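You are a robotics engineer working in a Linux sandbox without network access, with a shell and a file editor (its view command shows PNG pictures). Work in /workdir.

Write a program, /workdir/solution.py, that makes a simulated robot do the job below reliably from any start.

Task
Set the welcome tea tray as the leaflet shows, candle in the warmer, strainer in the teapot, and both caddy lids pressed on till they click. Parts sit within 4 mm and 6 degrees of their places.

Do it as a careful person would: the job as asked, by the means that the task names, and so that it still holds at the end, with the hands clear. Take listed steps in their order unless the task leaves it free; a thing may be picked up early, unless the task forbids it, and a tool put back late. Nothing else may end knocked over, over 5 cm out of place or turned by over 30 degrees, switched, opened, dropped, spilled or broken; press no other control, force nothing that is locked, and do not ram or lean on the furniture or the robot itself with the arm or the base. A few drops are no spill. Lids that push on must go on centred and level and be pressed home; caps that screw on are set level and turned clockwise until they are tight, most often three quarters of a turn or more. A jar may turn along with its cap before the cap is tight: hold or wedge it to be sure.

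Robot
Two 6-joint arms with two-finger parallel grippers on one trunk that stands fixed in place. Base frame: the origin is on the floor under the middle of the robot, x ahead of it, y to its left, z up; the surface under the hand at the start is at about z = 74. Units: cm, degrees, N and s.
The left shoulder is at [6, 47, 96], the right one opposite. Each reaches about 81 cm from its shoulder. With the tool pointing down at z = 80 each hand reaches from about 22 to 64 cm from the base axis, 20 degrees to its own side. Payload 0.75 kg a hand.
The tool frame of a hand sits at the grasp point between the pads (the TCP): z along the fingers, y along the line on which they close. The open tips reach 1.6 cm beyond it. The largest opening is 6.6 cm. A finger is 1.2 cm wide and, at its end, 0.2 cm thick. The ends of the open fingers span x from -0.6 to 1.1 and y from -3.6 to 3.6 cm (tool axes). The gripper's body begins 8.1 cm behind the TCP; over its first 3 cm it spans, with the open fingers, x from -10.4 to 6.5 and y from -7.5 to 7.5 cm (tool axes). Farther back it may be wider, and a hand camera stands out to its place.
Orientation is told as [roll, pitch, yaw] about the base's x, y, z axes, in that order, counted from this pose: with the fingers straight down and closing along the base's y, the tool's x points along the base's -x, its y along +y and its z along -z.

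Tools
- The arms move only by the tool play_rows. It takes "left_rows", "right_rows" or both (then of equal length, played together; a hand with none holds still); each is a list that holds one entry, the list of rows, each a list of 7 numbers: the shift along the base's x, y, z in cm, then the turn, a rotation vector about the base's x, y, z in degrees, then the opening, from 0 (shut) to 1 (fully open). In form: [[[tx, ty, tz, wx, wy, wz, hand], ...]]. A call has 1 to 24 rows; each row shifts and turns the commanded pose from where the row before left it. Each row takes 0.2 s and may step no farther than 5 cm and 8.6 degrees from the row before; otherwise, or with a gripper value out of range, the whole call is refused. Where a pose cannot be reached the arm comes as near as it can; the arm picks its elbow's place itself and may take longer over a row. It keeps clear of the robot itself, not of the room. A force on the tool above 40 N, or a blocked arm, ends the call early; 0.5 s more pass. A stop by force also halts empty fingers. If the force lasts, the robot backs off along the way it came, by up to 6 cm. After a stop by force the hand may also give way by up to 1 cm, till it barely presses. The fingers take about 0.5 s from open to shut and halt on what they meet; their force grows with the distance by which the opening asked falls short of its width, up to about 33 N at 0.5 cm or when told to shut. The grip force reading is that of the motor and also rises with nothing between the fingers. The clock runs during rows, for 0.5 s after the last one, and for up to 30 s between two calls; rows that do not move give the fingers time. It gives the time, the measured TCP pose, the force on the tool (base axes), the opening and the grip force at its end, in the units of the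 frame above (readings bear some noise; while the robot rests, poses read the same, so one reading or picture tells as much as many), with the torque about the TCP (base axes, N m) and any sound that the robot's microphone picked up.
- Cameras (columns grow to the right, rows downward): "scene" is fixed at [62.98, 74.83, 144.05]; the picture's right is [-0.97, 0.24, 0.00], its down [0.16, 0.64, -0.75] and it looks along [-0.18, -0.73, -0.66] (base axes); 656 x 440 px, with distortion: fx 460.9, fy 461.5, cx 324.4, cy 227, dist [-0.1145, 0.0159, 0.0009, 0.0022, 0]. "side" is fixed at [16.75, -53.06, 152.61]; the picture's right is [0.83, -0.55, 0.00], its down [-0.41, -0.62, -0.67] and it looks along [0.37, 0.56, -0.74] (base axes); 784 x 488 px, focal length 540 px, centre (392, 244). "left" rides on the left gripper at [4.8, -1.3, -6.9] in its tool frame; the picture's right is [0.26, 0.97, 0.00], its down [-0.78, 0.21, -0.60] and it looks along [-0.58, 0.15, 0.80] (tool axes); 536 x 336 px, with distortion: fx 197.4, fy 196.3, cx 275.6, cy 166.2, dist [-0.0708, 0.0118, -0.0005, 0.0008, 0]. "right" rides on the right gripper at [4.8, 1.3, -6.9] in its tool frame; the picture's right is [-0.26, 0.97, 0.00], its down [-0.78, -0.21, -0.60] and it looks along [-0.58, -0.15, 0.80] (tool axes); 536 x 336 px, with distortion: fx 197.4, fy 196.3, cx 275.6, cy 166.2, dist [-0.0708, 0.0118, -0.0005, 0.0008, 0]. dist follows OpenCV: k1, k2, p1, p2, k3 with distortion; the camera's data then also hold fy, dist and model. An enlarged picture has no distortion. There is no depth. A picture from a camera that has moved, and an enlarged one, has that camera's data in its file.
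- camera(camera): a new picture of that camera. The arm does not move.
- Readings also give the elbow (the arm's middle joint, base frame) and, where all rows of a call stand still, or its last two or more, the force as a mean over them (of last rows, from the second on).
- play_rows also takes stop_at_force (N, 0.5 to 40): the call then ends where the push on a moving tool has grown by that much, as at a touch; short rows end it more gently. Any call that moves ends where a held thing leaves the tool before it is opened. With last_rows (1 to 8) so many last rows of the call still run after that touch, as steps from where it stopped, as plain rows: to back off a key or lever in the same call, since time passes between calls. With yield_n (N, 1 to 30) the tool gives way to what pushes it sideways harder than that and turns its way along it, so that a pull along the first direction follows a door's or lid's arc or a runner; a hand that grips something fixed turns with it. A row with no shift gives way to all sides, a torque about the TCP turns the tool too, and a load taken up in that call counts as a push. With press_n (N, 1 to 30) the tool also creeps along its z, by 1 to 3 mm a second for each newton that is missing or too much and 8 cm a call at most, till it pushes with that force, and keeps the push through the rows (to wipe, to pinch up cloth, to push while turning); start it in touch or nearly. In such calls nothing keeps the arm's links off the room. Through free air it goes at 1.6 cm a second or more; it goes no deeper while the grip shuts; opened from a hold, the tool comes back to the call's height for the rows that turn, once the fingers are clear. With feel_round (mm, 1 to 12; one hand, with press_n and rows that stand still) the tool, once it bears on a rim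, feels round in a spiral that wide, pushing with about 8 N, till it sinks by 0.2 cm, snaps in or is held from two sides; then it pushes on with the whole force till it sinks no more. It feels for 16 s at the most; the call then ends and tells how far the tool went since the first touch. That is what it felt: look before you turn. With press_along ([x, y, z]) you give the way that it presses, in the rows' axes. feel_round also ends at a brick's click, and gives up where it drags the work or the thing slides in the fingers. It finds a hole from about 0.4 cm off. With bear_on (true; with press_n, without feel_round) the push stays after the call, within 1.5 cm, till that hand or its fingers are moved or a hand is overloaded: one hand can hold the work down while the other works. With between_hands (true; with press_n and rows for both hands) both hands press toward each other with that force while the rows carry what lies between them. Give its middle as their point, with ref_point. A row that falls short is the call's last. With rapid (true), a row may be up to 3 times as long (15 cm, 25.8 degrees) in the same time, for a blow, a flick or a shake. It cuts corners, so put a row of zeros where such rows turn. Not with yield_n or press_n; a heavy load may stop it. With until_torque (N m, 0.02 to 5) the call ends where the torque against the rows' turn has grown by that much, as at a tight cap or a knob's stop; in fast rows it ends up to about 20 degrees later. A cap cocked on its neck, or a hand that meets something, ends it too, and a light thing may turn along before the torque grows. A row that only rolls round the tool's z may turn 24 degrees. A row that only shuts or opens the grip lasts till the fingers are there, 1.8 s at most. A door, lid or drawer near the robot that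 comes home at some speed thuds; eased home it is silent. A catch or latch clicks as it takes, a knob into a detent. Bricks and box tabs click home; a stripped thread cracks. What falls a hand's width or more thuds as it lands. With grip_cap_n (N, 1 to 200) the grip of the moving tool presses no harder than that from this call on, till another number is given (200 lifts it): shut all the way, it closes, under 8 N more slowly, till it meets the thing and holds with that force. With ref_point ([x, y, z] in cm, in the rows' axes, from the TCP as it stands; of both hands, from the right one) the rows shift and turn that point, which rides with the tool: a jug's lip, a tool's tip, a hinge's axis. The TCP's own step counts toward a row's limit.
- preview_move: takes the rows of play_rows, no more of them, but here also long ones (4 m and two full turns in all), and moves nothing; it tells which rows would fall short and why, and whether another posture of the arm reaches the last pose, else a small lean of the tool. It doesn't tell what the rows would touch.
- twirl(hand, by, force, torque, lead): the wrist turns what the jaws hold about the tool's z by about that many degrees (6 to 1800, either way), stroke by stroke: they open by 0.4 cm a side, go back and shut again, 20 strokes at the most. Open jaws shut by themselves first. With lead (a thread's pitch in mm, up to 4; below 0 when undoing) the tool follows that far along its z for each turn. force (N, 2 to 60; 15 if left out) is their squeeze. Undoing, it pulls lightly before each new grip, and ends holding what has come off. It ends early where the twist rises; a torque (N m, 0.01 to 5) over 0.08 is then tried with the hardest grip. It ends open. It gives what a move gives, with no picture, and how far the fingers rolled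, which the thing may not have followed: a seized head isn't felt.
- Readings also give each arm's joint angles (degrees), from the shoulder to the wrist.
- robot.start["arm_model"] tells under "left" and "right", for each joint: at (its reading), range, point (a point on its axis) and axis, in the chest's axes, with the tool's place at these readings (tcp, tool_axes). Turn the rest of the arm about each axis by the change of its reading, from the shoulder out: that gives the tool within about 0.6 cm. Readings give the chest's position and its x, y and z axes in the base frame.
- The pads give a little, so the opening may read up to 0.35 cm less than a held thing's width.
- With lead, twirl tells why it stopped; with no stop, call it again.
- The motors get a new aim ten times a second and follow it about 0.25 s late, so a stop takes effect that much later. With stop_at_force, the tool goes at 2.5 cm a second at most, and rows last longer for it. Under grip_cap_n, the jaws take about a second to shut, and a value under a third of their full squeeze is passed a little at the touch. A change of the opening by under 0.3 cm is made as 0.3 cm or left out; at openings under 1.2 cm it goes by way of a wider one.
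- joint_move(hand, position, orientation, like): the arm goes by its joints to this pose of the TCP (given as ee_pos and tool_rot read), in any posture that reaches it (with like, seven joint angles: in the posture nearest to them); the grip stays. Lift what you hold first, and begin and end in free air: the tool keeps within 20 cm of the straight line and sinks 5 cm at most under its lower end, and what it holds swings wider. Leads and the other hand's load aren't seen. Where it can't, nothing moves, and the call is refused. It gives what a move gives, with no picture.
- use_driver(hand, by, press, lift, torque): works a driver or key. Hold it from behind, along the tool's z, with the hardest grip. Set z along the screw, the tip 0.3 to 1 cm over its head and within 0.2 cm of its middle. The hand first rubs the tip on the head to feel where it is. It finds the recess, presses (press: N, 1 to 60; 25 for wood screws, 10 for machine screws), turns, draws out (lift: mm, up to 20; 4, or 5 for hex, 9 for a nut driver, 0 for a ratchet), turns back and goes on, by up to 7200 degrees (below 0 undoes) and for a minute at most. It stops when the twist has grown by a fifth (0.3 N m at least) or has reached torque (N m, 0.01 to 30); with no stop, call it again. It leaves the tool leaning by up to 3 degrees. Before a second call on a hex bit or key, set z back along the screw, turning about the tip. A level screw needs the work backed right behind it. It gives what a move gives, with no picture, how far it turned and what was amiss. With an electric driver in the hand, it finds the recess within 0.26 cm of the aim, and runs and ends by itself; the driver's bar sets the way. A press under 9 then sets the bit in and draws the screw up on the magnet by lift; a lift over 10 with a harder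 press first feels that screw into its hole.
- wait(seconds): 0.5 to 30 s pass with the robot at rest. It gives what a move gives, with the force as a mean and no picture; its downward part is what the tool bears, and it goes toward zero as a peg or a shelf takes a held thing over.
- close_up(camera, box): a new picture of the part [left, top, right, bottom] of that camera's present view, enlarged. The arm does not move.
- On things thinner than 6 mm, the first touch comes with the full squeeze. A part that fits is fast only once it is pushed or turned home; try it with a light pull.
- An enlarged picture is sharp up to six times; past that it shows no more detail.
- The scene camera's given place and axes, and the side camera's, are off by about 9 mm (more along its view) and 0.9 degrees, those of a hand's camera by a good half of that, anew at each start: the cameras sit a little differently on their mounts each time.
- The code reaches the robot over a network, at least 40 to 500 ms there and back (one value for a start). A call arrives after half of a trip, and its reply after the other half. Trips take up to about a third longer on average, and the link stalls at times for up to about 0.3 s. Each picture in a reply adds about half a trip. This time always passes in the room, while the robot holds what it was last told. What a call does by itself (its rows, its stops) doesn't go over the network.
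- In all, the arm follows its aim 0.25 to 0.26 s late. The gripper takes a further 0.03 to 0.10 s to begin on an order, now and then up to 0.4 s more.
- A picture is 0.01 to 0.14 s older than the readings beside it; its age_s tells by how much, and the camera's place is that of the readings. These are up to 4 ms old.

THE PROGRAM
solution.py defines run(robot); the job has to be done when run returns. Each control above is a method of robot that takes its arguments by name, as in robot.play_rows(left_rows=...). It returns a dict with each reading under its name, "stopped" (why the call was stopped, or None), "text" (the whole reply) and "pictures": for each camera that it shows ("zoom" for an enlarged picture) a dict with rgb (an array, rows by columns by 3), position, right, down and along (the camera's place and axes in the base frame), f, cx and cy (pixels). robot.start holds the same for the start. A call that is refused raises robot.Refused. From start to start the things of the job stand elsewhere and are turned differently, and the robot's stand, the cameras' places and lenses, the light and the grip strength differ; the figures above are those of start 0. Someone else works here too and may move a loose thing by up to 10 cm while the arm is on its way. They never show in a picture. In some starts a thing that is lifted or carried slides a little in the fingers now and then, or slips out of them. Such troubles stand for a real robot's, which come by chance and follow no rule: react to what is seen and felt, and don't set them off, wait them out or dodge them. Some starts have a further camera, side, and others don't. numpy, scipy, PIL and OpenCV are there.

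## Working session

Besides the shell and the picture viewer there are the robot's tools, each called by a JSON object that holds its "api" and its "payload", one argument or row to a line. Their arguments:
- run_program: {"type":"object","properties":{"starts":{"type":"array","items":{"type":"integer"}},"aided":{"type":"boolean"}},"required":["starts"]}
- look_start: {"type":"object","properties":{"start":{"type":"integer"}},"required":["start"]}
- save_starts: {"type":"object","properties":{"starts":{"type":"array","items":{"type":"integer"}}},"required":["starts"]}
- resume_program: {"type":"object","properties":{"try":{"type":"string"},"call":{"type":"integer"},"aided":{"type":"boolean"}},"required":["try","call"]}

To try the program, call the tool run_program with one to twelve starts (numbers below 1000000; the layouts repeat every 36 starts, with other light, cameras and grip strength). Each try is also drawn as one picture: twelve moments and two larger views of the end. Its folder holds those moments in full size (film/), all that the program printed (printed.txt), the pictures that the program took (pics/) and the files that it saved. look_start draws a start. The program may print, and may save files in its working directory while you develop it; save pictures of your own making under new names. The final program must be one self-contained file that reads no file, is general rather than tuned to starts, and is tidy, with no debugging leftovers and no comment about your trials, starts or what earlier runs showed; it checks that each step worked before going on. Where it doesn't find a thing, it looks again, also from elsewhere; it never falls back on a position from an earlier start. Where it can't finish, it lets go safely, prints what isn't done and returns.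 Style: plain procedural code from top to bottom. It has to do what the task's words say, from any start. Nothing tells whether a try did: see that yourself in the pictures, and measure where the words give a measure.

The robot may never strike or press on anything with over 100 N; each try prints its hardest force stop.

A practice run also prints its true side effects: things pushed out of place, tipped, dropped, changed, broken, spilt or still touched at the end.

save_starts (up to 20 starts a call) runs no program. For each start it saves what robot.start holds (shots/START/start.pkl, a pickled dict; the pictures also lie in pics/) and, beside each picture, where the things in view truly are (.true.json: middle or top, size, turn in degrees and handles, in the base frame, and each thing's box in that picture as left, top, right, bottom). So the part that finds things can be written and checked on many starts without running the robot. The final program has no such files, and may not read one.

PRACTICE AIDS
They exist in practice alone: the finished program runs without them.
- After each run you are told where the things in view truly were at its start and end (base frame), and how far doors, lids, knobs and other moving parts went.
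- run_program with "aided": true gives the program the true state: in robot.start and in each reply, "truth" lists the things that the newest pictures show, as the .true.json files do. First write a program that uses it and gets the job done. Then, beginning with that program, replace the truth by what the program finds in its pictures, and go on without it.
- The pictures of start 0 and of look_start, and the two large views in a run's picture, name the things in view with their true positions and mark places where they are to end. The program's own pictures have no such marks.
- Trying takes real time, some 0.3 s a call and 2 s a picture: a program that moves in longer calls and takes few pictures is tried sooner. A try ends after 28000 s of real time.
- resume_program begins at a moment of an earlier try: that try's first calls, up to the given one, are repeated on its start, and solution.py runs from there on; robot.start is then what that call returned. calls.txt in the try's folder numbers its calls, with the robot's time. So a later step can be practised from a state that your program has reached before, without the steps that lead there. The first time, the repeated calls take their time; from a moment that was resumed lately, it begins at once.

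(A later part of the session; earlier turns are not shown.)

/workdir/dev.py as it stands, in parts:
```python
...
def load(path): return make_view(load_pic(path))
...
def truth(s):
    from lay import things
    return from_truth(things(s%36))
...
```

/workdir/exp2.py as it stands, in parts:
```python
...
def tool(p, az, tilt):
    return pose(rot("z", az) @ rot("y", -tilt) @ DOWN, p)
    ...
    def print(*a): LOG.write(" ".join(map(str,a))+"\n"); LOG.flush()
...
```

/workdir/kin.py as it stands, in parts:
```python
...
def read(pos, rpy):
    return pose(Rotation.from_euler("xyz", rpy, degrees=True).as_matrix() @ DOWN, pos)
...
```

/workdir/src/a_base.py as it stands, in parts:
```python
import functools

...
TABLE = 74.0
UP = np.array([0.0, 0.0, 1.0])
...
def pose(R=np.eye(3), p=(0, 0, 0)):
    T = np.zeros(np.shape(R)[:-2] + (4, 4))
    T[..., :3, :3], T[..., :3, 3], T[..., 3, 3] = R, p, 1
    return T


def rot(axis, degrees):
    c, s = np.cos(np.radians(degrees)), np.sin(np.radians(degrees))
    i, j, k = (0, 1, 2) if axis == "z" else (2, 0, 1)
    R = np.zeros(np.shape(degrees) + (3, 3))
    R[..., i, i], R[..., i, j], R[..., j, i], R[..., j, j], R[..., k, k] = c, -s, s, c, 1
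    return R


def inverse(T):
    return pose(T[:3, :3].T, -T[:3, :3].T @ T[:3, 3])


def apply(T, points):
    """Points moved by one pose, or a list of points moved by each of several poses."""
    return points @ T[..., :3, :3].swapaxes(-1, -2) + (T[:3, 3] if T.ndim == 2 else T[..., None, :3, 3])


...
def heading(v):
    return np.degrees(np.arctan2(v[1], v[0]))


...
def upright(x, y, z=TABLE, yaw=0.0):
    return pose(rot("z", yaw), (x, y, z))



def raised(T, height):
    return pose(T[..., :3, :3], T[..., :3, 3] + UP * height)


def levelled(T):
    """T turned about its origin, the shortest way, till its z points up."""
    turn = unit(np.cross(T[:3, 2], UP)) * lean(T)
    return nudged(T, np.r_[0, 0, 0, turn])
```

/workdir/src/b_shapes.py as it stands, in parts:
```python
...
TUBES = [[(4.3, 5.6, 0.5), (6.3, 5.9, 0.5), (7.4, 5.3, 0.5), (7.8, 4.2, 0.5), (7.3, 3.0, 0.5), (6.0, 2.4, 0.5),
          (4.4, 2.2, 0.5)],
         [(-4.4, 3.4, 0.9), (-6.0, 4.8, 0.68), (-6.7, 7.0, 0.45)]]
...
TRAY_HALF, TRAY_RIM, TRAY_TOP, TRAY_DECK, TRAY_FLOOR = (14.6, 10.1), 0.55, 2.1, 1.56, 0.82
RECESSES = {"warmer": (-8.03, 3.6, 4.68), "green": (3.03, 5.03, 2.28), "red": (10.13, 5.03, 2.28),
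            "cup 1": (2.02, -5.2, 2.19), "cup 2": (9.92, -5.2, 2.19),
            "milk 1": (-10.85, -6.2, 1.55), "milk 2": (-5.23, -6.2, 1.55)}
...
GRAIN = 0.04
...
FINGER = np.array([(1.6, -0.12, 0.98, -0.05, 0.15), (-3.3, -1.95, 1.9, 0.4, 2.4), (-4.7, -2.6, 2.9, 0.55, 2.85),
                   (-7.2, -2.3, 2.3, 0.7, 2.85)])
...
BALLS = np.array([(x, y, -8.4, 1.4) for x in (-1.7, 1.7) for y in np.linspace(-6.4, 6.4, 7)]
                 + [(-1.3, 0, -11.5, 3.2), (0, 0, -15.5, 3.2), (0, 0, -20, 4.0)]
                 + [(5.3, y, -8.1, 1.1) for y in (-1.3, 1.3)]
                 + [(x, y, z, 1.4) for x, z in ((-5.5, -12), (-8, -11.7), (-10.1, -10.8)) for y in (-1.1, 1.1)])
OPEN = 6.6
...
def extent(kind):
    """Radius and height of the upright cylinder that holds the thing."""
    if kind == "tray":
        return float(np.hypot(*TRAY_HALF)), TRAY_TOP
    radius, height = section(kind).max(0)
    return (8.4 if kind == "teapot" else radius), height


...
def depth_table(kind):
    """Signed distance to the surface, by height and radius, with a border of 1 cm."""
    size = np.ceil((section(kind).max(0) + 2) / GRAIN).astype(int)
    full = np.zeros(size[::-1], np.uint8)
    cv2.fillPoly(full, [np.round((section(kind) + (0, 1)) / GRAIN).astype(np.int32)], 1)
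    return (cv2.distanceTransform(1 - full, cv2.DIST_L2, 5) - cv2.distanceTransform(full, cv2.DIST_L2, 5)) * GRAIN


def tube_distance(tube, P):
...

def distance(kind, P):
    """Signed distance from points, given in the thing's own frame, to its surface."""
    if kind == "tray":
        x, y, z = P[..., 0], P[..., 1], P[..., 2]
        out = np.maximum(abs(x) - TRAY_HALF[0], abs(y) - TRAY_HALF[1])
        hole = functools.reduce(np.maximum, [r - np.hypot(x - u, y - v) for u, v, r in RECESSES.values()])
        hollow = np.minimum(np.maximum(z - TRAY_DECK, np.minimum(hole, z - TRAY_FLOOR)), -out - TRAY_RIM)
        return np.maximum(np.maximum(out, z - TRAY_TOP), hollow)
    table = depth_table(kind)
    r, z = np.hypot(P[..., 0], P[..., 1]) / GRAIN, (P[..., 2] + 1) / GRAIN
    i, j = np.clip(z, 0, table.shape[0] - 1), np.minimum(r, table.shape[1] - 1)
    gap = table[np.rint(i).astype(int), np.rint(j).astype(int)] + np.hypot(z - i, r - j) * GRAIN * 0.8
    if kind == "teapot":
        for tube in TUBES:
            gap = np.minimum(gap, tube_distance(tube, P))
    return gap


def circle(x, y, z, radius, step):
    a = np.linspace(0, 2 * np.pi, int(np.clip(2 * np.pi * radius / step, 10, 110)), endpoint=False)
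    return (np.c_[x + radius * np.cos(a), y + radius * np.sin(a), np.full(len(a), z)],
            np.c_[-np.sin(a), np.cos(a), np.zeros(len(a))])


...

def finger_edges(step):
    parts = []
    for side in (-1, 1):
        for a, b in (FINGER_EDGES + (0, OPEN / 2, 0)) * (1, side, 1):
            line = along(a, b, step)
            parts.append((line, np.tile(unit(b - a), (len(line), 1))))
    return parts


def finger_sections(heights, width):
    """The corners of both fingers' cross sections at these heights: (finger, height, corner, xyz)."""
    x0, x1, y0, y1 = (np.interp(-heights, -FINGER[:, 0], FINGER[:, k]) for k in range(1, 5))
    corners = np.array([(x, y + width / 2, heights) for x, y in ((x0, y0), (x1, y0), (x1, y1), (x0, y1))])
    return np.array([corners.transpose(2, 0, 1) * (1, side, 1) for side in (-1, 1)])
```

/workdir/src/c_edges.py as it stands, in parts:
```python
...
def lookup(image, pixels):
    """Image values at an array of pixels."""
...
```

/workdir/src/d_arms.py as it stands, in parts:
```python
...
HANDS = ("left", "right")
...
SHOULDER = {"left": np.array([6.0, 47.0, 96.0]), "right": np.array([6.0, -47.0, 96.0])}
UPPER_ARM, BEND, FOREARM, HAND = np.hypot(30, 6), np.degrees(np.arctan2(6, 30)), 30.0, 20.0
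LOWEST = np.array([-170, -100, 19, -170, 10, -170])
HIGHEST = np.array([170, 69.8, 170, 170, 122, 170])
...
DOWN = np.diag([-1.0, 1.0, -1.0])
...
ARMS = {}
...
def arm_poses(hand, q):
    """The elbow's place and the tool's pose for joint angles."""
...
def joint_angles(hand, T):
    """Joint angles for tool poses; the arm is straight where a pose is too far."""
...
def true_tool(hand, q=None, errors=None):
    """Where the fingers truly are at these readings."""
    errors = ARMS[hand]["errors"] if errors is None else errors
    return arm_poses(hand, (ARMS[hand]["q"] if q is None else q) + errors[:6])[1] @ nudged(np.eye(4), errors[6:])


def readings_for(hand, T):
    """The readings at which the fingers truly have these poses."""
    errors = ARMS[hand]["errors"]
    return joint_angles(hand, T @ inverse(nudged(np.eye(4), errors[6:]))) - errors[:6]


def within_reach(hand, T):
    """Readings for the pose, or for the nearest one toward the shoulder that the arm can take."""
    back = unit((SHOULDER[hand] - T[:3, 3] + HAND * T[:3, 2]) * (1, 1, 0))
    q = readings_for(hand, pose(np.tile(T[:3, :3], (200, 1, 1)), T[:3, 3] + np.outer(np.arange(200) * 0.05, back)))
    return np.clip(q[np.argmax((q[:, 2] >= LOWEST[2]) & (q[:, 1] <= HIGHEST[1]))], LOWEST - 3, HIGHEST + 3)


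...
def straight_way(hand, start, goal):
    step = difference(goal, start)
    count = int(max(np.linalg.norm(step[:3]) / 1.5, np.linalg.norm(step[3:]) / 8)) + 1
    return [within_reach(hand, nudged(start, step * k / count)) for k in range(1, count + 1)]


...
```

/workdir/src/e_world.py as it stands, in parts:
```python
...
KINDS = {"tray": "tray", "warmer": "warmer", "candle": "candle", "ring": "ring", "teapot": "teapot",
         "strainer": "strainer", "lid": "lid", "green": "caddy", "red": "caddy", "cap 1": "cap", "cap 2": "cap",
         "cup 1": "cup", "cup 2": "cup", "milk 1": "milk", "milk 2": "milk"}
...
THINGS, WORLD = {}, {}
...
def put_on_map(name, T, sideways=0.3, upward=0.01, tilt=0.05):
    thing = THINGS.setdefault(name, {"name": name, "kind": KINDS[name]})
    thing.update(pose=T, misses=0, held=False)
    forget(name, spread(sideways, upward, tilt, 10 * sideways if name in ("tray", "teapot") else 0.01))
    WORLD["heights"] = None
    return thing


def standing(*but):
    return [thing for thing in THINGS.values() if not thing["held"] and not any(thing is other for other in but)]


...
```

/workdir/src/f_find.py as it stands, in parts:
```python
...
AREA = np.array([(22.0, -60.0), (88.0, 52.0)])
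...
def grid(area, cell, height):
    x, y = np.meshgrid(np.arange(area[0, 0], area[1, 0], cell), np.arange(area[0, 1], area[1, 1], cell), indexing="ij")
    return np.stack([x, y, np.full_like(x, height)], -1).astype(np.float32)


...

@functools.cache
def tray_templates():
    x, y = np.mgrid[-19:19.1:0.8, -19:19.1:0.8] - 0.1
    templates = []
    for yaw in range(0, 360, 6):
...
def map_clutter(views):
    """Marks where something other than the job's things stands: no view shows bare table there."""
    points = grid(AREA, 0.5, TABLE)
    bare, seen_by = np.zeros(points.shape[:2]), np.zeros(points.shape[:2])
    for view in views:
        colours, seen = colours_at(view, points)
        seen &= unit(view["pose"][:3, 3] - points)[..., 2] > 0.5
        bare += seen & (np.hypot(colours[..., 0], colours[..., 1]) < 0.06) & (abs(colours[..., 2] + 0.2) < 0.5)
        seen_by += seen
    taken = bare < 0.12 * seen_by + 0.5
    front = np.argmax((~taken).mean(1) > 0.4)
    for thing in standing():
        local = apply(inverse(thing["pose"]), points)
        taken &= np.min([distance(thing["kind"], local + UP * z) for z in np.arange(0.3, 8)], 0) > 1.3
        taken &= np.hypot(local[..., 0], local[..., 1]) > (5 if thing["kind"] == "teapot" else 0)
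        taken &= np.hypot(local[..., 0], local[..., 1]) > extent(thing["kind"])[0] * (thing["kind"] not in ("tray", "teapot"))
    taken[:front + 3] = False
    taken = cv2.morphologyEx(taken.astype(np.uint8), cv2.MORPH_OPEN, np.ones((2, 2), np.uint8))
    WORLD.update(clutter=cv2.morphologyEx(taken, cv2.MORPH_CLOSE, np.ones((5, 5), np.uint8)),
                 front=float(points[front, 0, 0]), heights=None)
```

View /tmp/survey12.png

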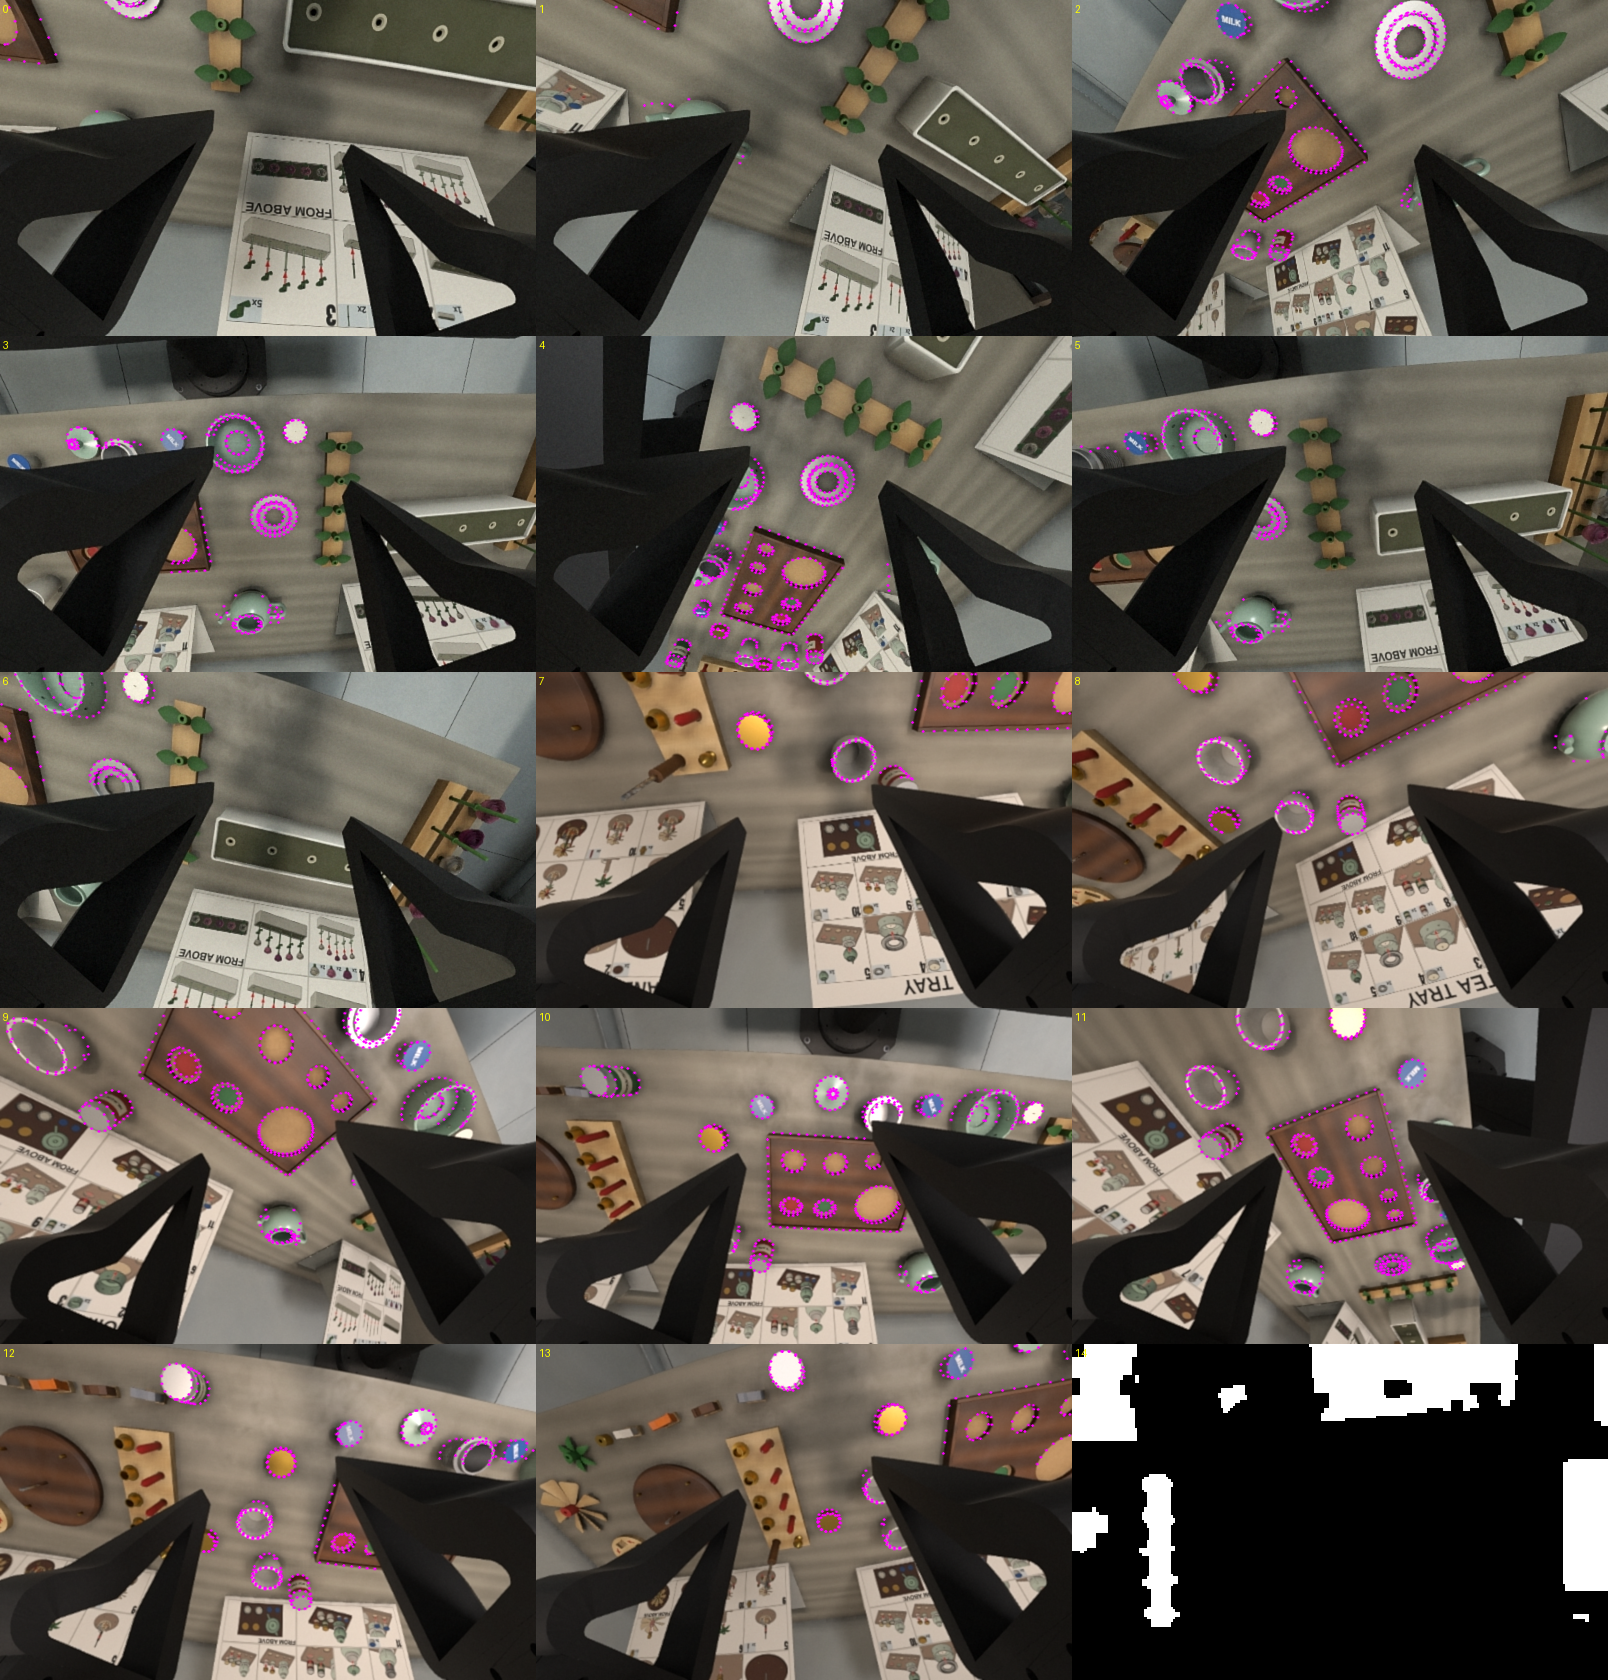

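```bash
cd /workdir; python3 - <<'EOF'
import re
s=open('src/b_shapes.py').read()
s=s.replace('''@functools.cache
def depth_table(kind):
    """Signed distance to the surface, by height and radius, with a border of 1 cm."""
''','''@functools.cache
def depth_table(kind, roofed):
    """Signed distance to the surface, by height and radius, with a border of 1 cm."""
''')
s=s.replace('''    return (cv2.distanceTransform(1 - full, cv2.DIST_L2, 5) - cv2.distanceTransform(full, cv2.DIST_L2, 5)) * GRAIN
''','''    table = (cv2.distanceTransform(1 - full, cv2.DIST_L2, 5) - cv2.distanceTransform(full, cv2.DIST_L2, 5)) * GRAIN
    return np.minimum.accumulate(table[::-1])[::-1] if roofed else table
''')
s=s.replace('''def distance(kind, P):
    """Signed distance from points, given in the thing's own frame, to its surface."""
''','''def distance(kind, P, roofed=False):
    """Signed distance from points in the thing's frame to its surface. Roofed, all below an overhang is inside."""
''')
s=s.replace("table = depth_table(kind)","table = depth_table(kind, roofed)")
s=s.replace('''        for tube in TUBES:
            gap = np.minimum(gap, tube_distance(tube, P))
''','''        for tube in TUBES:
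            for floor in (-np.inf, 5.0, 6.8) if roofed else (-np.inf,):
                gap = np.minimum(gap, tube_distance(tube, np.maximum(P, (-np.inf, -np.inf, floor))))
''')
s=s.replace("\n\n\n\ndef finger_edges","\n\n\ndef finger_edges")
open('src/b_shapes.py','w').write(s)
s=open('src/e_world.py').read()
s=s.replace('    WORLD["heights"] = None\n','')
open('src/e_world.py','w').write(s)
s=open('src/f_find.py').read()
s=s.replace('''    WORLD.update(clutter=cv2.morphologyEx(taken, cv2.MORPH_CLOSE, np.ones((5, 5), np.uint8)),
                 front=float(points[front, 0, 0]), heights=None)''','''    taken = cv2.morphologyEx(taken, cv2.MORPH_CLOSE, np.ones((5, 5), np.uint8))
    WORLD.update(clutter=cv2.distanceTransform(1 - taken, cv2.DIST_L2, 5) * 0.5 - 0.5, front=float(points[front, 0, 0]))''')
open('src/f_find.py','w').write(s)
EOF
cat > src/g_plan.py <<'EOF'


# ------------------------------------------------------------------ planning grips and ways

# How a thing is taken: how far beside its axis (a wall is pinched), the fingertips' height over its foot, its width
# there, the opening on the way, the squeeze, and the hand's greatest tilt.
Grip = collections.namedtuple("Grip", "beside height width opening squeeze tilt")
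GRIPS = {"warmer": Grip(4.4, 2.6, 0.37, 2.6, 200, 36), "candle": Grip(0, 0.8, 3.78, 5.2, 15, 42),
         "ring": Grip(3.22, 1.0, 0.25, 1.8, 200, 36), "teapot": Grip(0, 6.85, 6.0, 6.6, 200, 42),
         "strainer": Grip(0, 4.3, 4.92, 6.2, 20, 48), "lid": Grip(0, 1.9, 1.6, 3.4, 25, 48),
         "caddy": Grip(0, 3.4, 4.38, 6.0, 20, 54), "cap": Grip(0, 0.45, 4.7, 6.2, 15, 54),
         "cup": Grip(0, 3.7, 5.75, 6.6, 20, 54), "milk": Grip(0, 1.4, 3.6, 5.0, 7, 54)}
PAD = np.array([0.55, 0, 1.3])
TILTS, AZIMUTHS = np.arange(0, 55, 6.0), np.arange(0, 360, 10.0)
LET_GO = 0.7
CLUTTER_HEIGHT = 9.0


@functools.cache
def grip_poses(kind):
    """The tool's poses in the thing's frame, by side, tilt and azimuth."""
    grip = GRIPS[kind]
    sides = (1, -1) if grip.beside else (0,)
    side, tilt, azimuth = np.meshgrid(sides, TILTS[TILTS <= grip.tilt], AZIMUTHS, indexing="ij")
    R = rot("z", azimuth) @ rot("y", -tilt) @ DOWN
    height = grip.height + R[..., 2, :] @ (PAD - (FINGER[0, 2], 0, FINGER[0, 0]))
    return pose(R, (side * grip.beside)[..., None] * R[..., 1] + height[..., None] * UP - R @ PAD)


def room(points, things, reach=5.0):
    """How far points are from the table, the clutter and these things, up to the reach."""
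    cells = (points[..., 1::-1] - AREA[0, ::-1]) / 0.5
    clutter = np.maximum(lookup(WORLD["clutter"], cells), points[..., 2] - TABLE - CLUTTER_HEIGHT)
    gaps = np.minimum(np.minimum(points[..., 2] - TABLE, clutter), reach)
    for thing in things:
        radius, height = extent(thing["kind"])
        x, y, z = thing["pose"][:3, 3]
        near = (abs(points[..., 0] - x) < radius + reach) & (abs(points[..., 1] - y) < radius + reach)
        near &= points[..., 2] < z + height + reach
        if near.any():
            gap = distance(thing["kind"], apply(inverse(thing["pose"]), points[near]), True)
            gaps[near] = np.minimum(gaps[near], gap)
    return gaps


def finger_points(width):
    corners = finger_sections(np.array([1.6, 1.0, 0.3, -0.4, -1.1, -1.9, -2.7, -3.6, -4.7, -6, -7.2]), width)
    return np.concatenate([corners, (corners + np.roll(corners, 1, 2)) / 2], 2).reshape(-1, 3)


def body_room(hand, tools, things):
    """How far hand and forearm stay from everything at these poses of the tool."""
    elbows = arm_poses(hand, joint_angles(hand, tools))[0]
    wrists = tools[:, :3, 3] - HAND * tools[:, :3, 2]
    forearms = wrists[:, None] + np.linspace(0.15, 1, 6)[:, None] * (elbows - wrists)[:, None]
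    balls = np.concatenate([apply(tools, BALLS[:, :3]), forearms], 1)
    return (room(balls, things, 7.0) - np.r_[BALLS[:, 3], [3.5] * 6]).min(1)


def posture_costs(hand, tools):
    """Low where the joints are well within their ranges and the arm is not stretched; infinite out of reach."""
    q = readings_for(hand, tools)
    spare = (UPPER_ARM + FOREARM) * (1 - np.cos(np.radians(q[..., 2] - BEND).clip(0) / 2))
    limits = np.minimum(q - LOWEST, HIGHEST - q)[..., [1, 3, 4, 5]].min(-1)
    costs = 1.2 / (spare + 0.1) + 3 / np.maximum(limits, 0.1) + (q[..., 3] / 70) ** 2 + (q[..., 5] / 170) ** 2
    return np.where((spare > 0.25) & (limits > 1) & (q[..., 2] < 135), costs, np.inf)


def grip_costs(hand, thing, T, width, lift):
    """What each way of holding the thing costs, were it at the pose T and to be lifted straight from there."""
    tools = T @ grip_poses(thing["kind"])
    tilts = TILTS[:tools.shape[1], None] / GRIPS[thing["kind"]].tilt
    costs = (posture_costs(hand, tools) + posture_costs(hand, raised(tools, lift))) / 2 + tilts ** 2
    able, others = np.isfinite(costs), standing(thing)
    if able.any():
        fingers = room(apply(tools[able], finger_points(width)[16:]), others, 1.5).min(1)
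        tips = room(apply(tools[able], finger_points(width)[[0, 1, 2, 3, 88, 89, 90, 91]]), others, 1.5).min(1)
        body = body_room(hand, tools[able], others + [dict(thing, pose=T)])
        gaps = np.minimum(np.minimum(fingers, tips + 0.3), body / 2 - 0.1)
        costs[able] += np.where(gaps > 0.04, 0.5 / np.maximum(gaps, 0.04), np.inf)
    return costs


def free_spots(thing, count=14):
    """Bare places on the table, clear of everything else, where the thing can be set down for a new grip."""
    points = grid(np.array([(WORLD["front"], -38), (72, 38)]), 1.5, TABLE + 1.0).reshape(-1, 3).astype(float)
    flat = [dict(other, pose=raised(other["pose"], TABLE - other["pose"][2, 3])) for other in standing(thing)]
    gaps = np.min([distance(other["kind"], apply(inverse(other["pose"]), points), True) for other in flat], 0)
    gaps = np.minimum(gaps, lookup(WORLD["clutter"], (points[:, 1::-1] - AREA[0, ::-1]) / 0.5))
    gaps = np.minimum(gaps, points[:, 0] - WORLD["front"] - 0.5) - extent(thing["kind"])[0]
    reaches = np.array([np.linalg.norm(points[:, :2] - SHOULDER[hand][:2], axis=1) for hand in HANDS])
    spots = []
    for reach in (reaches.max(0), reaches[0], reaches[1]):
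        worth = np.where(gaps > 0.8, np.minimum(gaps, 4) - np.maximum(reach - 50, 0) / 4, -np.inf)
        for _ in range(count // 3 + 1):
            if np.isfinite(worth.max()):
                best = points[np.argmax(worth)]
                worth[np.linalg.norm(points - best, axis=1) < 4] = -np.inf
                if not any(np.array_equal(best[:2], T[:2, 3]) for T in spots):
                    spots.append(upright(*best[:2]))
    return spots


def best_leg(kind, before, after):
    """The cheapest grip for both ends: its cost and its index at each end. Round things may turn on the way."""
    if kind == "teapot":
        index = np.unravel_index(np.argmin(before + after), before.shape)
        return (before + after)[index], index, index
    sums = before.min(2) + after.min(2)
    index = np.unravel_index(np.argmin(sums), sums.shape)
    return sums[index], index + (before[index].argmin(),), index + (after[index].argmin(),)


def plan_leg(thing, place, rise):
    """The next leg of a thing's way to its place: straight there, or to a free spot for a better grip."""
    kind, grip = thing["kind"], GRIPS[thing["kind"]]
    start, shut = levelled(thing["pose"]), min(grip.width + LET_GO, OPEN)
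    before = {hand: grip_costs(hand, thing, start, grip.opening, 2.0) for hand in HANDS}
    after = {hand: grip_costs(hand, thing, place, shut, rise + 0.5) for hand in HANDS}
    legs = [(*best_leg(kind, before[hand], after[hand]), hand, place) for hand in HANDS]
    floor = min(before[hand].min() for hand in HANDS) + min(after[hand].min() for hand in HANDS)
    if min(leg[0] for leg in legs) > floor + 5:
        for spot in free_spots(thing):
            between = {hand: grip_costs(hand, thing, spot, grip.opening, 2.0) for hand in HANDS}
            for turn in range(len(AZIMUTHS)) if kind == "teapot" else (0,):
                turned = {hand: np.roll(between[hand], -turn, 2) for hand in HANDS}
                rest = min(best_leg(kind, turned[hand], after[hand])[0] for hand in HANDS) + 2.5
                for hand in HANDS:
                    cost, first, second = best_leg(kind, before[hand], turned[hand])
                    legs.append((cost + rest, first, second, hand, spot @ pose(rot("z", AZIMUTHS[turn]))))
    cost, first, second, hand, end = min(legs, key=lambda leg: leg[0])
    turn = pose(rot("z", AZIMUTHS[second[2]] - AZIMUTHS[first[2]]))
    return {"cost": cost, "hand": hand, "grip": grip_poses(kind)[first], "end": end @ turn, "final": end is place}


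def carried_points(hand):
    """Points on the fingers, and on the underside of what they hold, in the tool's frame."""
    points = [finger_points(max(ARMS[hand]["width"], ARMS[hand]["opening"] * OPEN))[::2]]
    for thing in THINGS.values():
        if thing["held"]:
            radius, height = extent(thing["kind"])
            rings = [(radius, 2.0), (radius / 2, 0)] if thing["kind"] == "teapot" else [(radius, 0), (radius / 2, 0)]
            points += [apply(thing["grip"], circle(0, 0, z, r, 1.2)[0]) for r, z in rings]
    return np.vstack(points)


def way_over(hand, goal):
    """Straight up, across at the lowest level that is clear, and straight down to the goal."""
    start, points = true_tool(hand), carried_points(hand)
    for level in np.arange(min(start[2, 3], goal[2, 3]), 110, 1.5):
        ends = [raised(T, max(level - T[2, 3], 0)) for T in (start, goal)]
        first, last = (within_reach(hand, T) for T in ends)
        across = np.linspace(first, last, int(abs(last - first).max() / 2) + 2)
        tools = true_tool(hand, across)
        if min(room(apply(tools, points), standing()).min(), body_room(hand, tools, standing()).min()) > 2.4:
            break
    up = straight_way(hand, start, ends[0]) if level > start[2, 3] else []
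    down = straight_way(hand, ends[1], goal) if level > goal[2, 3] else []
    return up + list(np.linspace(first, last, 12)[1:]) + down
EOF
sed -i 's/^import functools/import collections\nimport functools/' src/a_base.py
cat > t_plan.py <<'EOF'
from dev import *
def setup(s):
    THINGS.clear(); WORLD.clear(); WORLD["doubt"]=np.eye(24+6*len(KINDS))
    for h in HANDS: ARMS[h]={"errors":np.zeros(12),"opening":1.0,"width":6.6}
    for t in truth(s): put_on_map(t['name'],t['pose'])
    WORLD['clutter']=np.full((132,224),20,np.float32); WORLD['front']=27.
SEAT={"candle":("warmer",.4,.4),"ring":("warmer",3.5,.7),"teapot":("ring",.87,.83),"strainer":("teapot",3.4,4),"lid":("strainer",4.3,.7),"cap 1":("green",4.75,1.25),"cap 2":("red",4.75,1.25)}
def place(n):
    tr=THINGS['tray']['pose']
    if n in RECESSES: return tr@upright(*RECESSES[n][:2],TRAY_FLOOR),.74
    s,z,r=SEAT[n]; T=raised(THINGS[s]['pose'],z)
    if n=='teapot': T[:3,:3]=tr[:3,:3]@rot('z',-60)
    return T,r
for s in map(int,sys.argv[1:]):
    setup(s); out=[]; t0=time.process_time()
    for n in ["warmer","candle","ring","teapot","strainer","lid","green","red","cap 1","cap 2","cup 1","cup 2","milk 1","milk 2"]:
        t=THINGS[n]; o=n+':'
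        for k in range(3):
            P,r=place(n); L=plan_leg(t,P,r)
            if n=='candle' and L['cost']>14:
                L2=plan_leg(t,raised(P,.45),0); o+='^'; L=L2
            tilt=np.degrees(np.arccos(-L['grip'][2,2]))
            o+='%s%d/%.0f '%(L['hand'][0].upper(),round(tilt),L['cost'])
            if not np.isfinite(L['cost']): t['pose']=P; break
            t['pose']=L['end']
            if L['final']: t['pose']=P; break
        out.append(o)
    print(s,'%.0fs'%(time.process_time()-t0),''.join(out),flush=True)
EOF
export OMP_NUM_THREADS=1 OPENBLAS_NUM_THREADS=1; python3 t_plan.py $(seq 0 17) > /tmp/a.txt & python3 t_plan.py $(seq 18 35) > /tmp/b.txt; wait; cat /tmp/a.txt /tmp/b.txt
```

```text
0 1s warmer:L6/2 candle:L12/3 ring:L12/2 teapot:L24/4 strainer:L18/3 lid:R12/5 L18/2 green:R54/5 red:R36/4 cap 1:R54/6 cap 2:R36/4 cup 1:R48/4 cup 2:R30/2 milk 1:R6/5 L12/2 milk 2:R6/5 L12/2 
1 0s warmer:L0/1 candle:L6/3 ring:L6/2 teapot:L12/2 strainer:L12/3 lid:L30/3 green:R54/6 red:R24/3 cap 1:R36/5 cap 2:R24/4 cup 1:R24/2 cup 2:R18/2 milk 1:L12/2 milk 2:R6/5 L12/2 
2 0s warmer:L12/2 candle:L12/4 ring:L12/2 teapot:L24/3 strainer:L24/3 lid:L30/2 green:R30/3 red:R18/2 cap 1:R30/4 cap 2:R18/4 cup 1:R18/2 cup 2:R18/2 milk 1:L48/5 milk 2:R48/7 
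3 0s warmer:L6/2 candle:L12/4 ring:L12/2 teapot:L18/3 strainer:L18/3 lid:L18/2 green:R36/4 red:R24/2 cap 1:R36/5 cap 2:R30/4 cup 1:R18/2 cup 2:R12/1 milk 1:R42/4 milk 2:R30/3 
4 0s warmer:L12/2 candle:L12/5 ring:L18/2 teapot:L24/4 strainer:L24/3 lid:L24/2 green:R24/2 red:R18/2 cap 1:R30/3 cap 2:R12/3 cup 1:R12/1 cup 2:R6/1 milk 1:R36/4 milk 2:R24/4 
5 0s warmer:L0/1 candle:L6/3 ring:L6/2 teapot:L12/3 strainer:L12/3 lid:L12/1 green:L36/5 red:R54/5 cap 1:R18/10 L30/4 cap 2:R48/6 cup 1:R48/4 cup 2:R30/2 milk 1:L12/2 milk 2:L0/inf 
6 1s warmer:L12/2 candle:L12/5 ring:L12/2 teapot:L18/3 strainer:L24/3 lid:L18/2 green:R42/4 red:R30/3 cap 1:R42/5 cap 2:R24/4 cup 1:R30/2 cup 2:R36/3 milk 1:R12/5 L12/2 milk 2:R6/5 L12/2 
7 0s warmer:L6/2 candle:L12/3 ring:L12/2 teapot:L24/4 strainer:L18/3 lid:L18/2 green:R30/3 red:R18/2 cap 1:R30/4 cap 2:R18/3 cup 1:R18/1 cup 2:R18/1 milk 1:R42/4 milk 2:L12/2 
8 0s warmer:L12/2 candle:L12/5 ring:L18/2 teapot:L24/5 strainer:L24/3 lid:L24/2 green:R36/3 red:R24/3 cap 1:R36/5 cap 2:R24/4 cup 1:R18/2 cup 2:R12/1 milk 1:R48/5 milk 2:R42/5 
9 0s warmer:L0/1 candle:L6/3 ring:L6/2 teapot:L6/2 strainer:L12/3 lid:L12/1 green:L36/4 red:R48/4 cap 1:R6/9 L24/3 cap 2:L42/5 cup 1:R42/4 cup 2:R36/2 milk 1:L12/2 milk 2:L12/2 
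10 0s warmer:L0/1 candle:L6/3 ring:L6/2 teapot:L6/2 strainer:L6/2 lid:L12/1 green:R48/5 red:L0/inf cap 1:L42/5 cap 2:R30/4 cup 1:R36/3 cup 2:R48/4 milk 1:L36/4 milk 2:R6/5 L12/2 
11 0s warmer:L24/3 candle:^L24/7 ring:L24/3 teapot:L12/7 L30/3 strainer:L30/4 lid:L30/2 green:R48/5 red:R36/3 cap 1:R48/6 cap 2:R36/5 cup 1:R30/2 cup 2:R24/2 milk 1:L12/2 milk 2:L36/4 
12 0s warmer:R24/3 candle:L0/11 R18/7 ring:L24/3 teapot:L42/10 L30/3 strainer:R24/3 lid:L30/3 green:R18/2 red:R24/2 cap 1:R6/3 cap 2:R12/2 cup 1:R12/1 cup 2:R6/1 milk 1:R18/3 milk 2:L18/2 
13 0s warmer:L6/2 candle:L12/4 ring:L12/2 teapot:L24/5 strainer:L18/3 lid:L24/2 green:R30/3 red:R24/2 cap 1:R30/4 cap 2:R18/3 cup 1:R24/2 cup 2:R30/3 milk 1:L24/3 milk 2:R36/6 
14 0s warmer:L6/1 candle:L6/3 ring:L6/2 teapot:L12/3 strainer:R48/6 lid:L12/2 green:R24/3 red:R18/2 cap 1:R24/4 cap 2:R12/3 cup 1:R18/2 cup 2:R6/1 milk 1:L24/3 milk 2:L12/2 
15 0s warmer:L12/2 candle:L12/5 ring:L18/2 teapot:L24/4 strainer:L24/3 lid:L36/3 green:R42/4 red:R24/2 cap 1:R42/5 cap 2:R24/4 cup 1:R24/2 cup 2:R30/2 milk 1:R6/5 L12/2 milk 2:L12/2 
16 0s warmer:L6/1 candle:L6/3 ring:L6/2 teapot:L12/3 strainer:L12/3 lid:L18/2 green:R24/2 red:R18/2 cap 1:R24/4 cap 2:R24/3 cup 1:R24/2 cup 2:R12/2 milk 1:L24/2 milk 2:R24/4 
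17 0s warmer:L12/2 candle:L12/4 ring:L18/2 teapot:L24/7 L18/2 strainer:L18/3 lid:L24/2 green:R42/4 red:R30/2 cap 1:R42/5 cap 2:R30/4 cup 1:R24/2 cup 2:R12/1 milk 1:L36/4 milk 2:R36/6 
18 0s warmer:L18/3 candle:^L24/7 ring:L24/3 teapot:L24/8 L30/3 strainer:L30/4 lid:L30/2 green:L0/inf red:R48/5 cap 1:L0/inf cap 2:R48/6 cup 1:R42/4 cup 2:R30/2 milk 1:R30/7 L12/2 milk 2:L24/2 
19 1s warmer:L0/5 R12/2 candle:R12/4 ring:L6/6 R18/2 teapot:L0/inf strainer:R24/3 lid:R30/2 green:R36/4 red:R42/5 cap 1:R30/4 cap 2:R42/5 cup 1:L0/inf cup 2:R12/8 L42/4 milk 1:L0/inf milk 2:L0/inf 
20 0s warmer:L12/2 candle:L18/7 ring:L12/2 teapot:L24/3 strainer:L24/3 lid:R48/5 green:R24/2 red:R18/2 cap 1:R24/4 cap 2:R24/3 cup 1:R30/2 cup 2:R12/1 milk 1:R48/6 milk 2:R36/6 
21 0s warmer:L12/3 candle:L18/7 ring:L18/3 teapot:L30/4 strainer:L24/3 lid:R6/6 L24/2 green:R42/4 red:R42/3 cap 1:R42/5 cap 2:R30/4 cup 1:R24/2 cup 2:R12/1 milk 1:L30/3 milk 2:L12/2 
22 0s warmer:L24/3 candle:^L24/8 ring:L24/4 teapot:L12/7 L30/3 strainer:L36/4 lid:L30/3 green:R36/3 red:R24/2 cap 1:R36/5 cap 2:R24/4 cup 1:R24/2 cup 2:R36/3 milk 1:L12/2 milk 2:R0/6 L18/2 
23 0s warmer:L12/2 candle:L12/4 ring:L18/2 teapot:L24/3 strainer:L24/3 lid:L48/4 green:R42/4 red:R30/3 cap 1:R42/5 cap 2:R24/4 cup 1:R48/6 cup 2:R18/2 milk 1:L18/2 milk 2:R24/6 L12/2 
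24 0s warmer:L12/2 candle:L12/6 ring:L18/2 teapot:L24/2 strainer:L24/3 lid:L24/2 green:R36/3 red:R24/2 cap 1:R36/5 cap 2:R24/3 cup 1:R30/2 cup 2:R12/1 milk 1:R48/6 milk 2:R36/6 
25 0s warmer:L18/3 candle:^L24/7 ring:L24/3 teapot:L36/7 strainer:L30/3 lid:L36/3 green:R24/2 red:R18/2 cap 1:R24/3 cap 2:R18/4 cup 1:R18/2 cup 2:R36/3 milk 1:R30/4 milk 2:R18/2 
26 0s warmer:L6/2 candle:L12/3 ring:L12/2 teapot:L18/3 strainer:R48/6 lid:R48/5 green:R30/3 red:R18/2 cap 1:R30/4 cap 2:R24/3 cup 1:R30/2 cup 2:R12/1 milk 1:L12/2 milk 2:R30/4 
27 0s warmer:L18/2 candle:L18/7 ring:L18/3 teapot:L36/6 strainer:L30/3 lid:L30/2 green:R30/3 red:R18/2 cap 1:R30/4 cap 2:R18/3 cup 1:R12/2 cup 2:R18/2 milk 1:L30/3 milk 2:R18/3 
28 0s warmer:L36/6 candle:^L0/inf ring:L36/7 teapot:L24/9 L42/5 strainer:R42/5 lid:R42/4 green:R24/3 red:R18/2 cap 1:R24/4 cap 2:R24/3 cup 1:R12/1 cup 2:R18/2 milk 1:R30/4 milk 2:R18/3 
29 0s warmer:L6/2 candle:L12/4 ring:L12/2 teapot:L24/2 strainer:L18/3 lid:L24/2 green:R48/5 red:R36/3 cap 1:R42/6 cap 2:R36/5 cup 1:R24/2 cup 2:R30/2 milk 1:R6/5 L12/2 milk 2:L42/5 
30 0s warmer:L30/4 candle:^L0/inf ring:L30/4 teapot:L18/8 L36/4 strainer:L42/5 lid:R0/6 L36/3 green:R36/3 red:R24/2 cap 1:R36/4 cap 2:R24/4 cup 1:R24/2 cup 2:R12/1 milk 1:R42/4 milk 2:L24/2 
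31 1s warmer:L6/2 candle:R6/8 L12/4 ring:L12/2 teapot:L18/3 strainer:L18/3 lid:L18/2 green:R30/3 red:R18/2 cap 1:R36/4 cap 2:R18/3 cup 1:R36/3 cup 2:R6/1 milk 1:R6/5 L12/2 milk 2:R36/6 
32 1s warmer:R24/3 candle:^L6/11 ^R24/7 ring:L30/4 teapot:L18/8 R36/3 strainer:L36/4 lid:R30/3 green:R18/2 red:R12/1 cap 1:R12/3 cap 2:R6/3 cup 1:R6/1 cup 2:R36/3 milk 1:R18/3 milk 2:R18/3 
33 1s warmer:L18/2 candle:^R42/12 L18/6 ring:L18/3 teapot:L18/7 L24/3 strainer:L24/3 lid:R42/4 green:R18/2 red:R6/2 cap 1:R30/4 cap 2:R12/3 cup 1:R6/1 cup 2:R18/2 milk 1:L30/3 milk 2:R18/3 
34 0s warmer:L6/2 candle:L12/3 ring:L12/2 teapot:L18/3 strainer:L18/3 lid:L30/2 green:R30/3 red:R18/2 cap 1:R30/4 cap 2:R24/3 cup 1:R18/2 cup 2:R30/2 milk 1:R42/4 milk 2:L12/2 
35 1s warmer:L36/5 candle:L6/8 R6/3 ring:L36/5 teapot:L36/4 strainer:R18/3 lid:R18/2 green:R30/4 red:R42/5 cap 1:R30/4 cap 2:R42/5 cup 1:L36/4 cup 2:R24/6 L24/2 milk 1:R36/5 milk 2:L0/inf 
```

```bash
cd /workdir; cat > t_plan2.py <<'EOF'
import sys; args=sys.argv[1:]; sys.argv=sys.argv[:1]
exec(open('t_plan.py').read())
ORDER=["warmer","candle","ring","teapot","strainer","lid","green","red","cap 1","cap 2","cup 1","cup 2","milk 1","milk 2"]
for a in args:
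    s,n=a.split(':'); n=n.replace('_',' '); setup(int(s))
    for m in ORDER[:ORDER.index(n)]: THINGS[m]['pose']=place(m)[0]
    t=THINGS[n]; g=GRIPS[t['kind']]; P,r=place(n)
    if n=='candle': P=raised(P,.45); r=0
    for tag,T,w,l in(('from',t['pose'],g.opening,2),('to',P,min(g.width+LET_GO,OPEN),r+.5)):
        for h in HANDS:
            d=np.linalg.norm(T[:2,3]-SHOULDER[h][:2])
            if d>80: continue
            tools=T@grip_poses(t['kind']); pc=posture_costs(h,tools); c=grip_costs(h,t,T,w,l)
            print(a,tag,h,T[:3,3],'d %.1f'%d,'posture',pc.min((0,2)).round(0),'all',c.min((0,2)).round(0))
    print('   tray',THINGS['tray']['pose'][:2,3],heading(THINGS['tray']['pose'][:,0]).round(),'warmer',THINGS['warmer']['pose'][:2,3])
EOF
python3 t_plan2.py 5:milk_2 10:red 18:green 18:cap_1 19:teapot 19:cup_1 19:milk_1 19:milk_2 28:candle 30:candle 35:milk_2; python3 -c "
import pickle;d=pickle.load(open('shots/0/start.pkl','rb'));print([j['range'] for j in d['arm_model']['left']['joints']] if 'joints' in d['arm_model']['left'] else d['arm_model']['left'])"
```

```text
5:milk_2 from left [71.6 16.8 74. ] d 72.2 posture [inf inf inf inf inf inf inf  2.  1.  2.] all [inf inf inf inf inf inf inf inf inf inf]
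5:milk_2 to left [49.13 17.9  74.82] d 52.0 posture [0. 0. 0. 0. 0. 1. 1. 1. 1. 2.] all [inf  2.  1.  1.  1.  2.  2.  3.  3.  4.]
5:milk_2 to right [49.13 17.9  74.82] d 77.9 posture [inf inf inf inf inf inf inf inf inf inf] all [inf inf inf inf inf inf inf inf inf inf]
   tray [55.6 13. ] -87.0 warmer [58.77 21.21]
10:red from left [65.5 11.1 74. ] d 69.5 posture [inf inf inf inf inf  2.  1.  1.  1.  2.] all [inf inf inf inf inf inf inf inf inf inf]
10:red to left [55.83  0.87 74.82] d 67.9 posture [inf inf inf inf  3.  1.  0.  0.  1.  2.] all [inf inf inf inf  3.  2.  2.  2.  3.  3.]
10:red to right [55.83  0.87 74.82] d 69.1 posture [inf inf inf inf inf  1.  1.  0.  1.  2.] all [inf inf inf inf inf  2.  1.  1.  2.  3.]
   tray [50.8 11. ] -90.0 warmer [54.4  19.03]
18:green from right [ 49.1 -22.7  74. ] d 49.5 posture [0. 0. 0. 0. 0. 1. 1. 1. 1. 1.] all [1. 1. 1. 1. 1. 1. 2. 2. 2. 3.]
18:green to left [65.08  3.68 74.82] d 73.3 posture [inf inf inf inf inf inf inf inf  1.  1.] all [inf inf inf inf inf inf inf inf inf inf]
18:green to right [65.08  3.68 74.82] d 77.8 posture [inf inf inf inf inf inf inf inf inf inf] all [inf inf inf inf inf inf inf inf inf inf]
   tray [60.1  6.8] -91.0 warmer [63.84 14.77]
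18:cap_1 from right [ 38.  -27.1  74. ] d 37.7 posture [0. 0. 0. 1. 1. 1. 1. 1. 1. 1.] all [1. 1. 1. 2. 2. 2. 3. 3. 3. 3.]
18:cap_1 to left [65.08  3.68 79.57] d 73.3 posture [inf inf inf inf inf inf inf  2.  1.  1.] all [inf inf inf inf inf inf inf inf inf inf]
18:cap_1 to right [65.08  3.68 79.57] d 77.8 posture [inf inf inf inf inf inf inf inf inf inf] all [inf inf inf inf inf inf inf inf inf inf]
   tray [60.1  6.8] -91.0 warmer [63.84 14.77]
19:teapot from left [65.58 21.81 74.  ] d 64.7 posture [inf inf inf  1.  0.  0.  0.  1.] all [inf inf inf  2.  1.  1.  1.  2.]
19:teapot to left [ 58.46 -12.56  79.19] d 79.4 posture [inf inf inf inf inf inf inf inf] all [inf inf inf inf inf inf inf inf]
19:teapot to right [ 58.46 -12.56  79.19] d 62.8 posture [inf inf  2.  1.  0.  0.  0.  0.] all [inf inf  3.  1.  1.  1.  1.  2.]
   tray [61.2 -4.2] 96.0 warmer [ 58.46 -12.56]
19:cup_1 from right [ 78.1 -36.5  74. ] d 72.9 posture [inf inf inf inf inf inf inf  2.  1.  1.] all [inf inf inf inf inf inf inf  3.  2.  3.]
19:cup_1 to left [66.16 -1.65 74.82] d 77.4 posture [inf inf inf inf inf inf inf inf inf inf] all [inf inf inf inf inf inf inf inf inf inf]
19:cup_1 to right [66.16 -1.65 74.82] d 75.3 posture [inf inf inf inf inf inf inf inf inf  2.] all [inf inf inf inf inf inf inf inf inf inf]
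   tray [61.2 -4.2] 96.0 warmer [ 58.46 -12.56]
19:milk_1 from left [ 35.7 -13.6  74. ] d 67.5 posture [inf inf inf inf  2.  1.  0.  1.  1.  2.] all [inf inf inf inf  3.  1.  1.  2.  2.  3.]
19:milk_1 from right [ 35.7 -13.6  74. ] d 44.7 posture [0. 0. 0. 0. 1. 1. 1. 1. 1. 1.] all [1. 1. 1. 1. 1. 2. 2. 2. 2. 3.]
19:milk_1 to right [ 68.5  -14.34  74.82] d 70.5 posture [inf inf inf inf inf inf  1.  1.  1.  2.] all [inf inf inf inf inf inf inf inf inf inf]
   tray [61.2 -4.2] 96.0 warmer [ 58.46 -12.56]
19:milk_2 from right [ 53.6 -42.9  74. ] d 47.8 posture [0. 0. 0. 0. 1. 1. 1. 1. 1. 1.] all [1. 1. 1. 1. 1. 2. 2. 2. 2. 3.]
19:milk_2 to right [67.91 -8.75 74.82] d 72.8 posture [inf inf inf inf inf inf inf inf  1.  2.] all [inf inf inf inf inf inf inf inf inf inf]
   tray [61.2 -4.2] 96.0 warmer [ 58.46 -12.56]
28:candle from left [41.6  3.8 74. ] d 56.0 posture [1. 0. 0. 0. 0. 1. 1. 1.] all [1. 1. 1. 1. 1. 2. 2. 3.]
28:candle from right [41.6  3.8 74. ] d 62.0 posture [inf inf  1.  0.  0.  0.  1.  1.] all [inf inf  2.  1.  1.  2.  3.  3.]
28:candle to left [60.24 -0.73 75.67] d 72.3 posture [inf inf inf inf inf inf inf  1.] all [inf inf inf inf inf inf inf inf]
28:candle to right [60.24 -0.73 75.67] d 71.3 posture [inf inf inf inf inf inf  3.  1.] all [inf inf inf inf inf inf inf inf]
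   tray [56.5 -8.7] -91.0 warmer [60.24 -0.73]
30:candle from left [ 32.9 -13.1  74. ] d 65.8 posture [inf inf inf inf  1.  0.  0.  1.] all [inf inf inf inf  2.  2.  2.  2.]
30:candle from right [ 32.9 -13.1  74. ] d 43.3 posture [0. 0. 0. 0. 1. 1. 1. 1.] all [1. 1. 1. 1. 2. 2. 2. 3.]
30:candle to left [61.06  5.39 75.67] d 69.0 posture [inf inf inf inf inf  1.  1.  1.] all [inf inf inf inf inf inf inf inf]
30:candle to right [61.06  5.39 75.67] d 76.0 posture [inf inf inf inf inf inf inf inf] all [inf inf inf inf inf inf inf inf]
   tray [57.6 -2.7] -89.0 warmer [61.06  5.39]
35:milk_2 from right [ 46.3 -28.1  74. ] d 44.5 posture [0. 0. 0. 0. 1. 1. 1. 1. 1. 1.] all [1. 1. 1. 1. 1. 2. 2. 2. 2. 3.]
35:milk_2 to left [60.49 -4.82 74.82] d 75.2 posture [inf inf inf inf inf inf inf inf inf inf] all [inf inf inf inf inf inf inf inf inf inf]
35:milk_2 to right [60.49 -4.82 74.82] d 68.9 posture [inf inf inf inf inf  1.  1.  1.  1.  2.] all [inf inf inf inf inf inf inf inf inf inf]
   tray [54.2  0.3] 91.0 warmer [50.74 -7.79]
{'at': [43.43, 19.06, 0.0, 79.4, 0.1, 82.81, 43.15], 'range': [[-175.0, 175.0], [-104.0, 70.0], [0.0, 0.0], [2.0, 178.0], [-175.0, 175.0], [-105.0, 126.0], [-175.0, 175.0]], 'point': [[6.0, 47.0, -4.81], [6.0, 47.0, 0.0], [6.0, 47.0, 0.0], [17.2, 36.39, 26.41], [31.57, 22.79, 23.47], [38.75, 15.99, 21.99], [38.57, 16.14, 11.52]], 'axis': [[0.0, 0.0, -1.0], [0.6875, 0.7262, 0.0], [0.0, 0.0, 0.0], [0.6875, 0.7262, 0.0], [-0.7183, 0.68, 0.1472], [0.6873, 0.7264, -0.0018], [0.0173, -0.014, 0.9998]], 'slides': [False, False, False, False, False, False, False], 'tcp': [38.41, 16.27, 2.02], 'tool_axes': [[-0.9999, 0.0039, 0.0166], [0.0041, 0.9999, 0.0139], [-0.0165, 0.014, -0.9998]]}
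```

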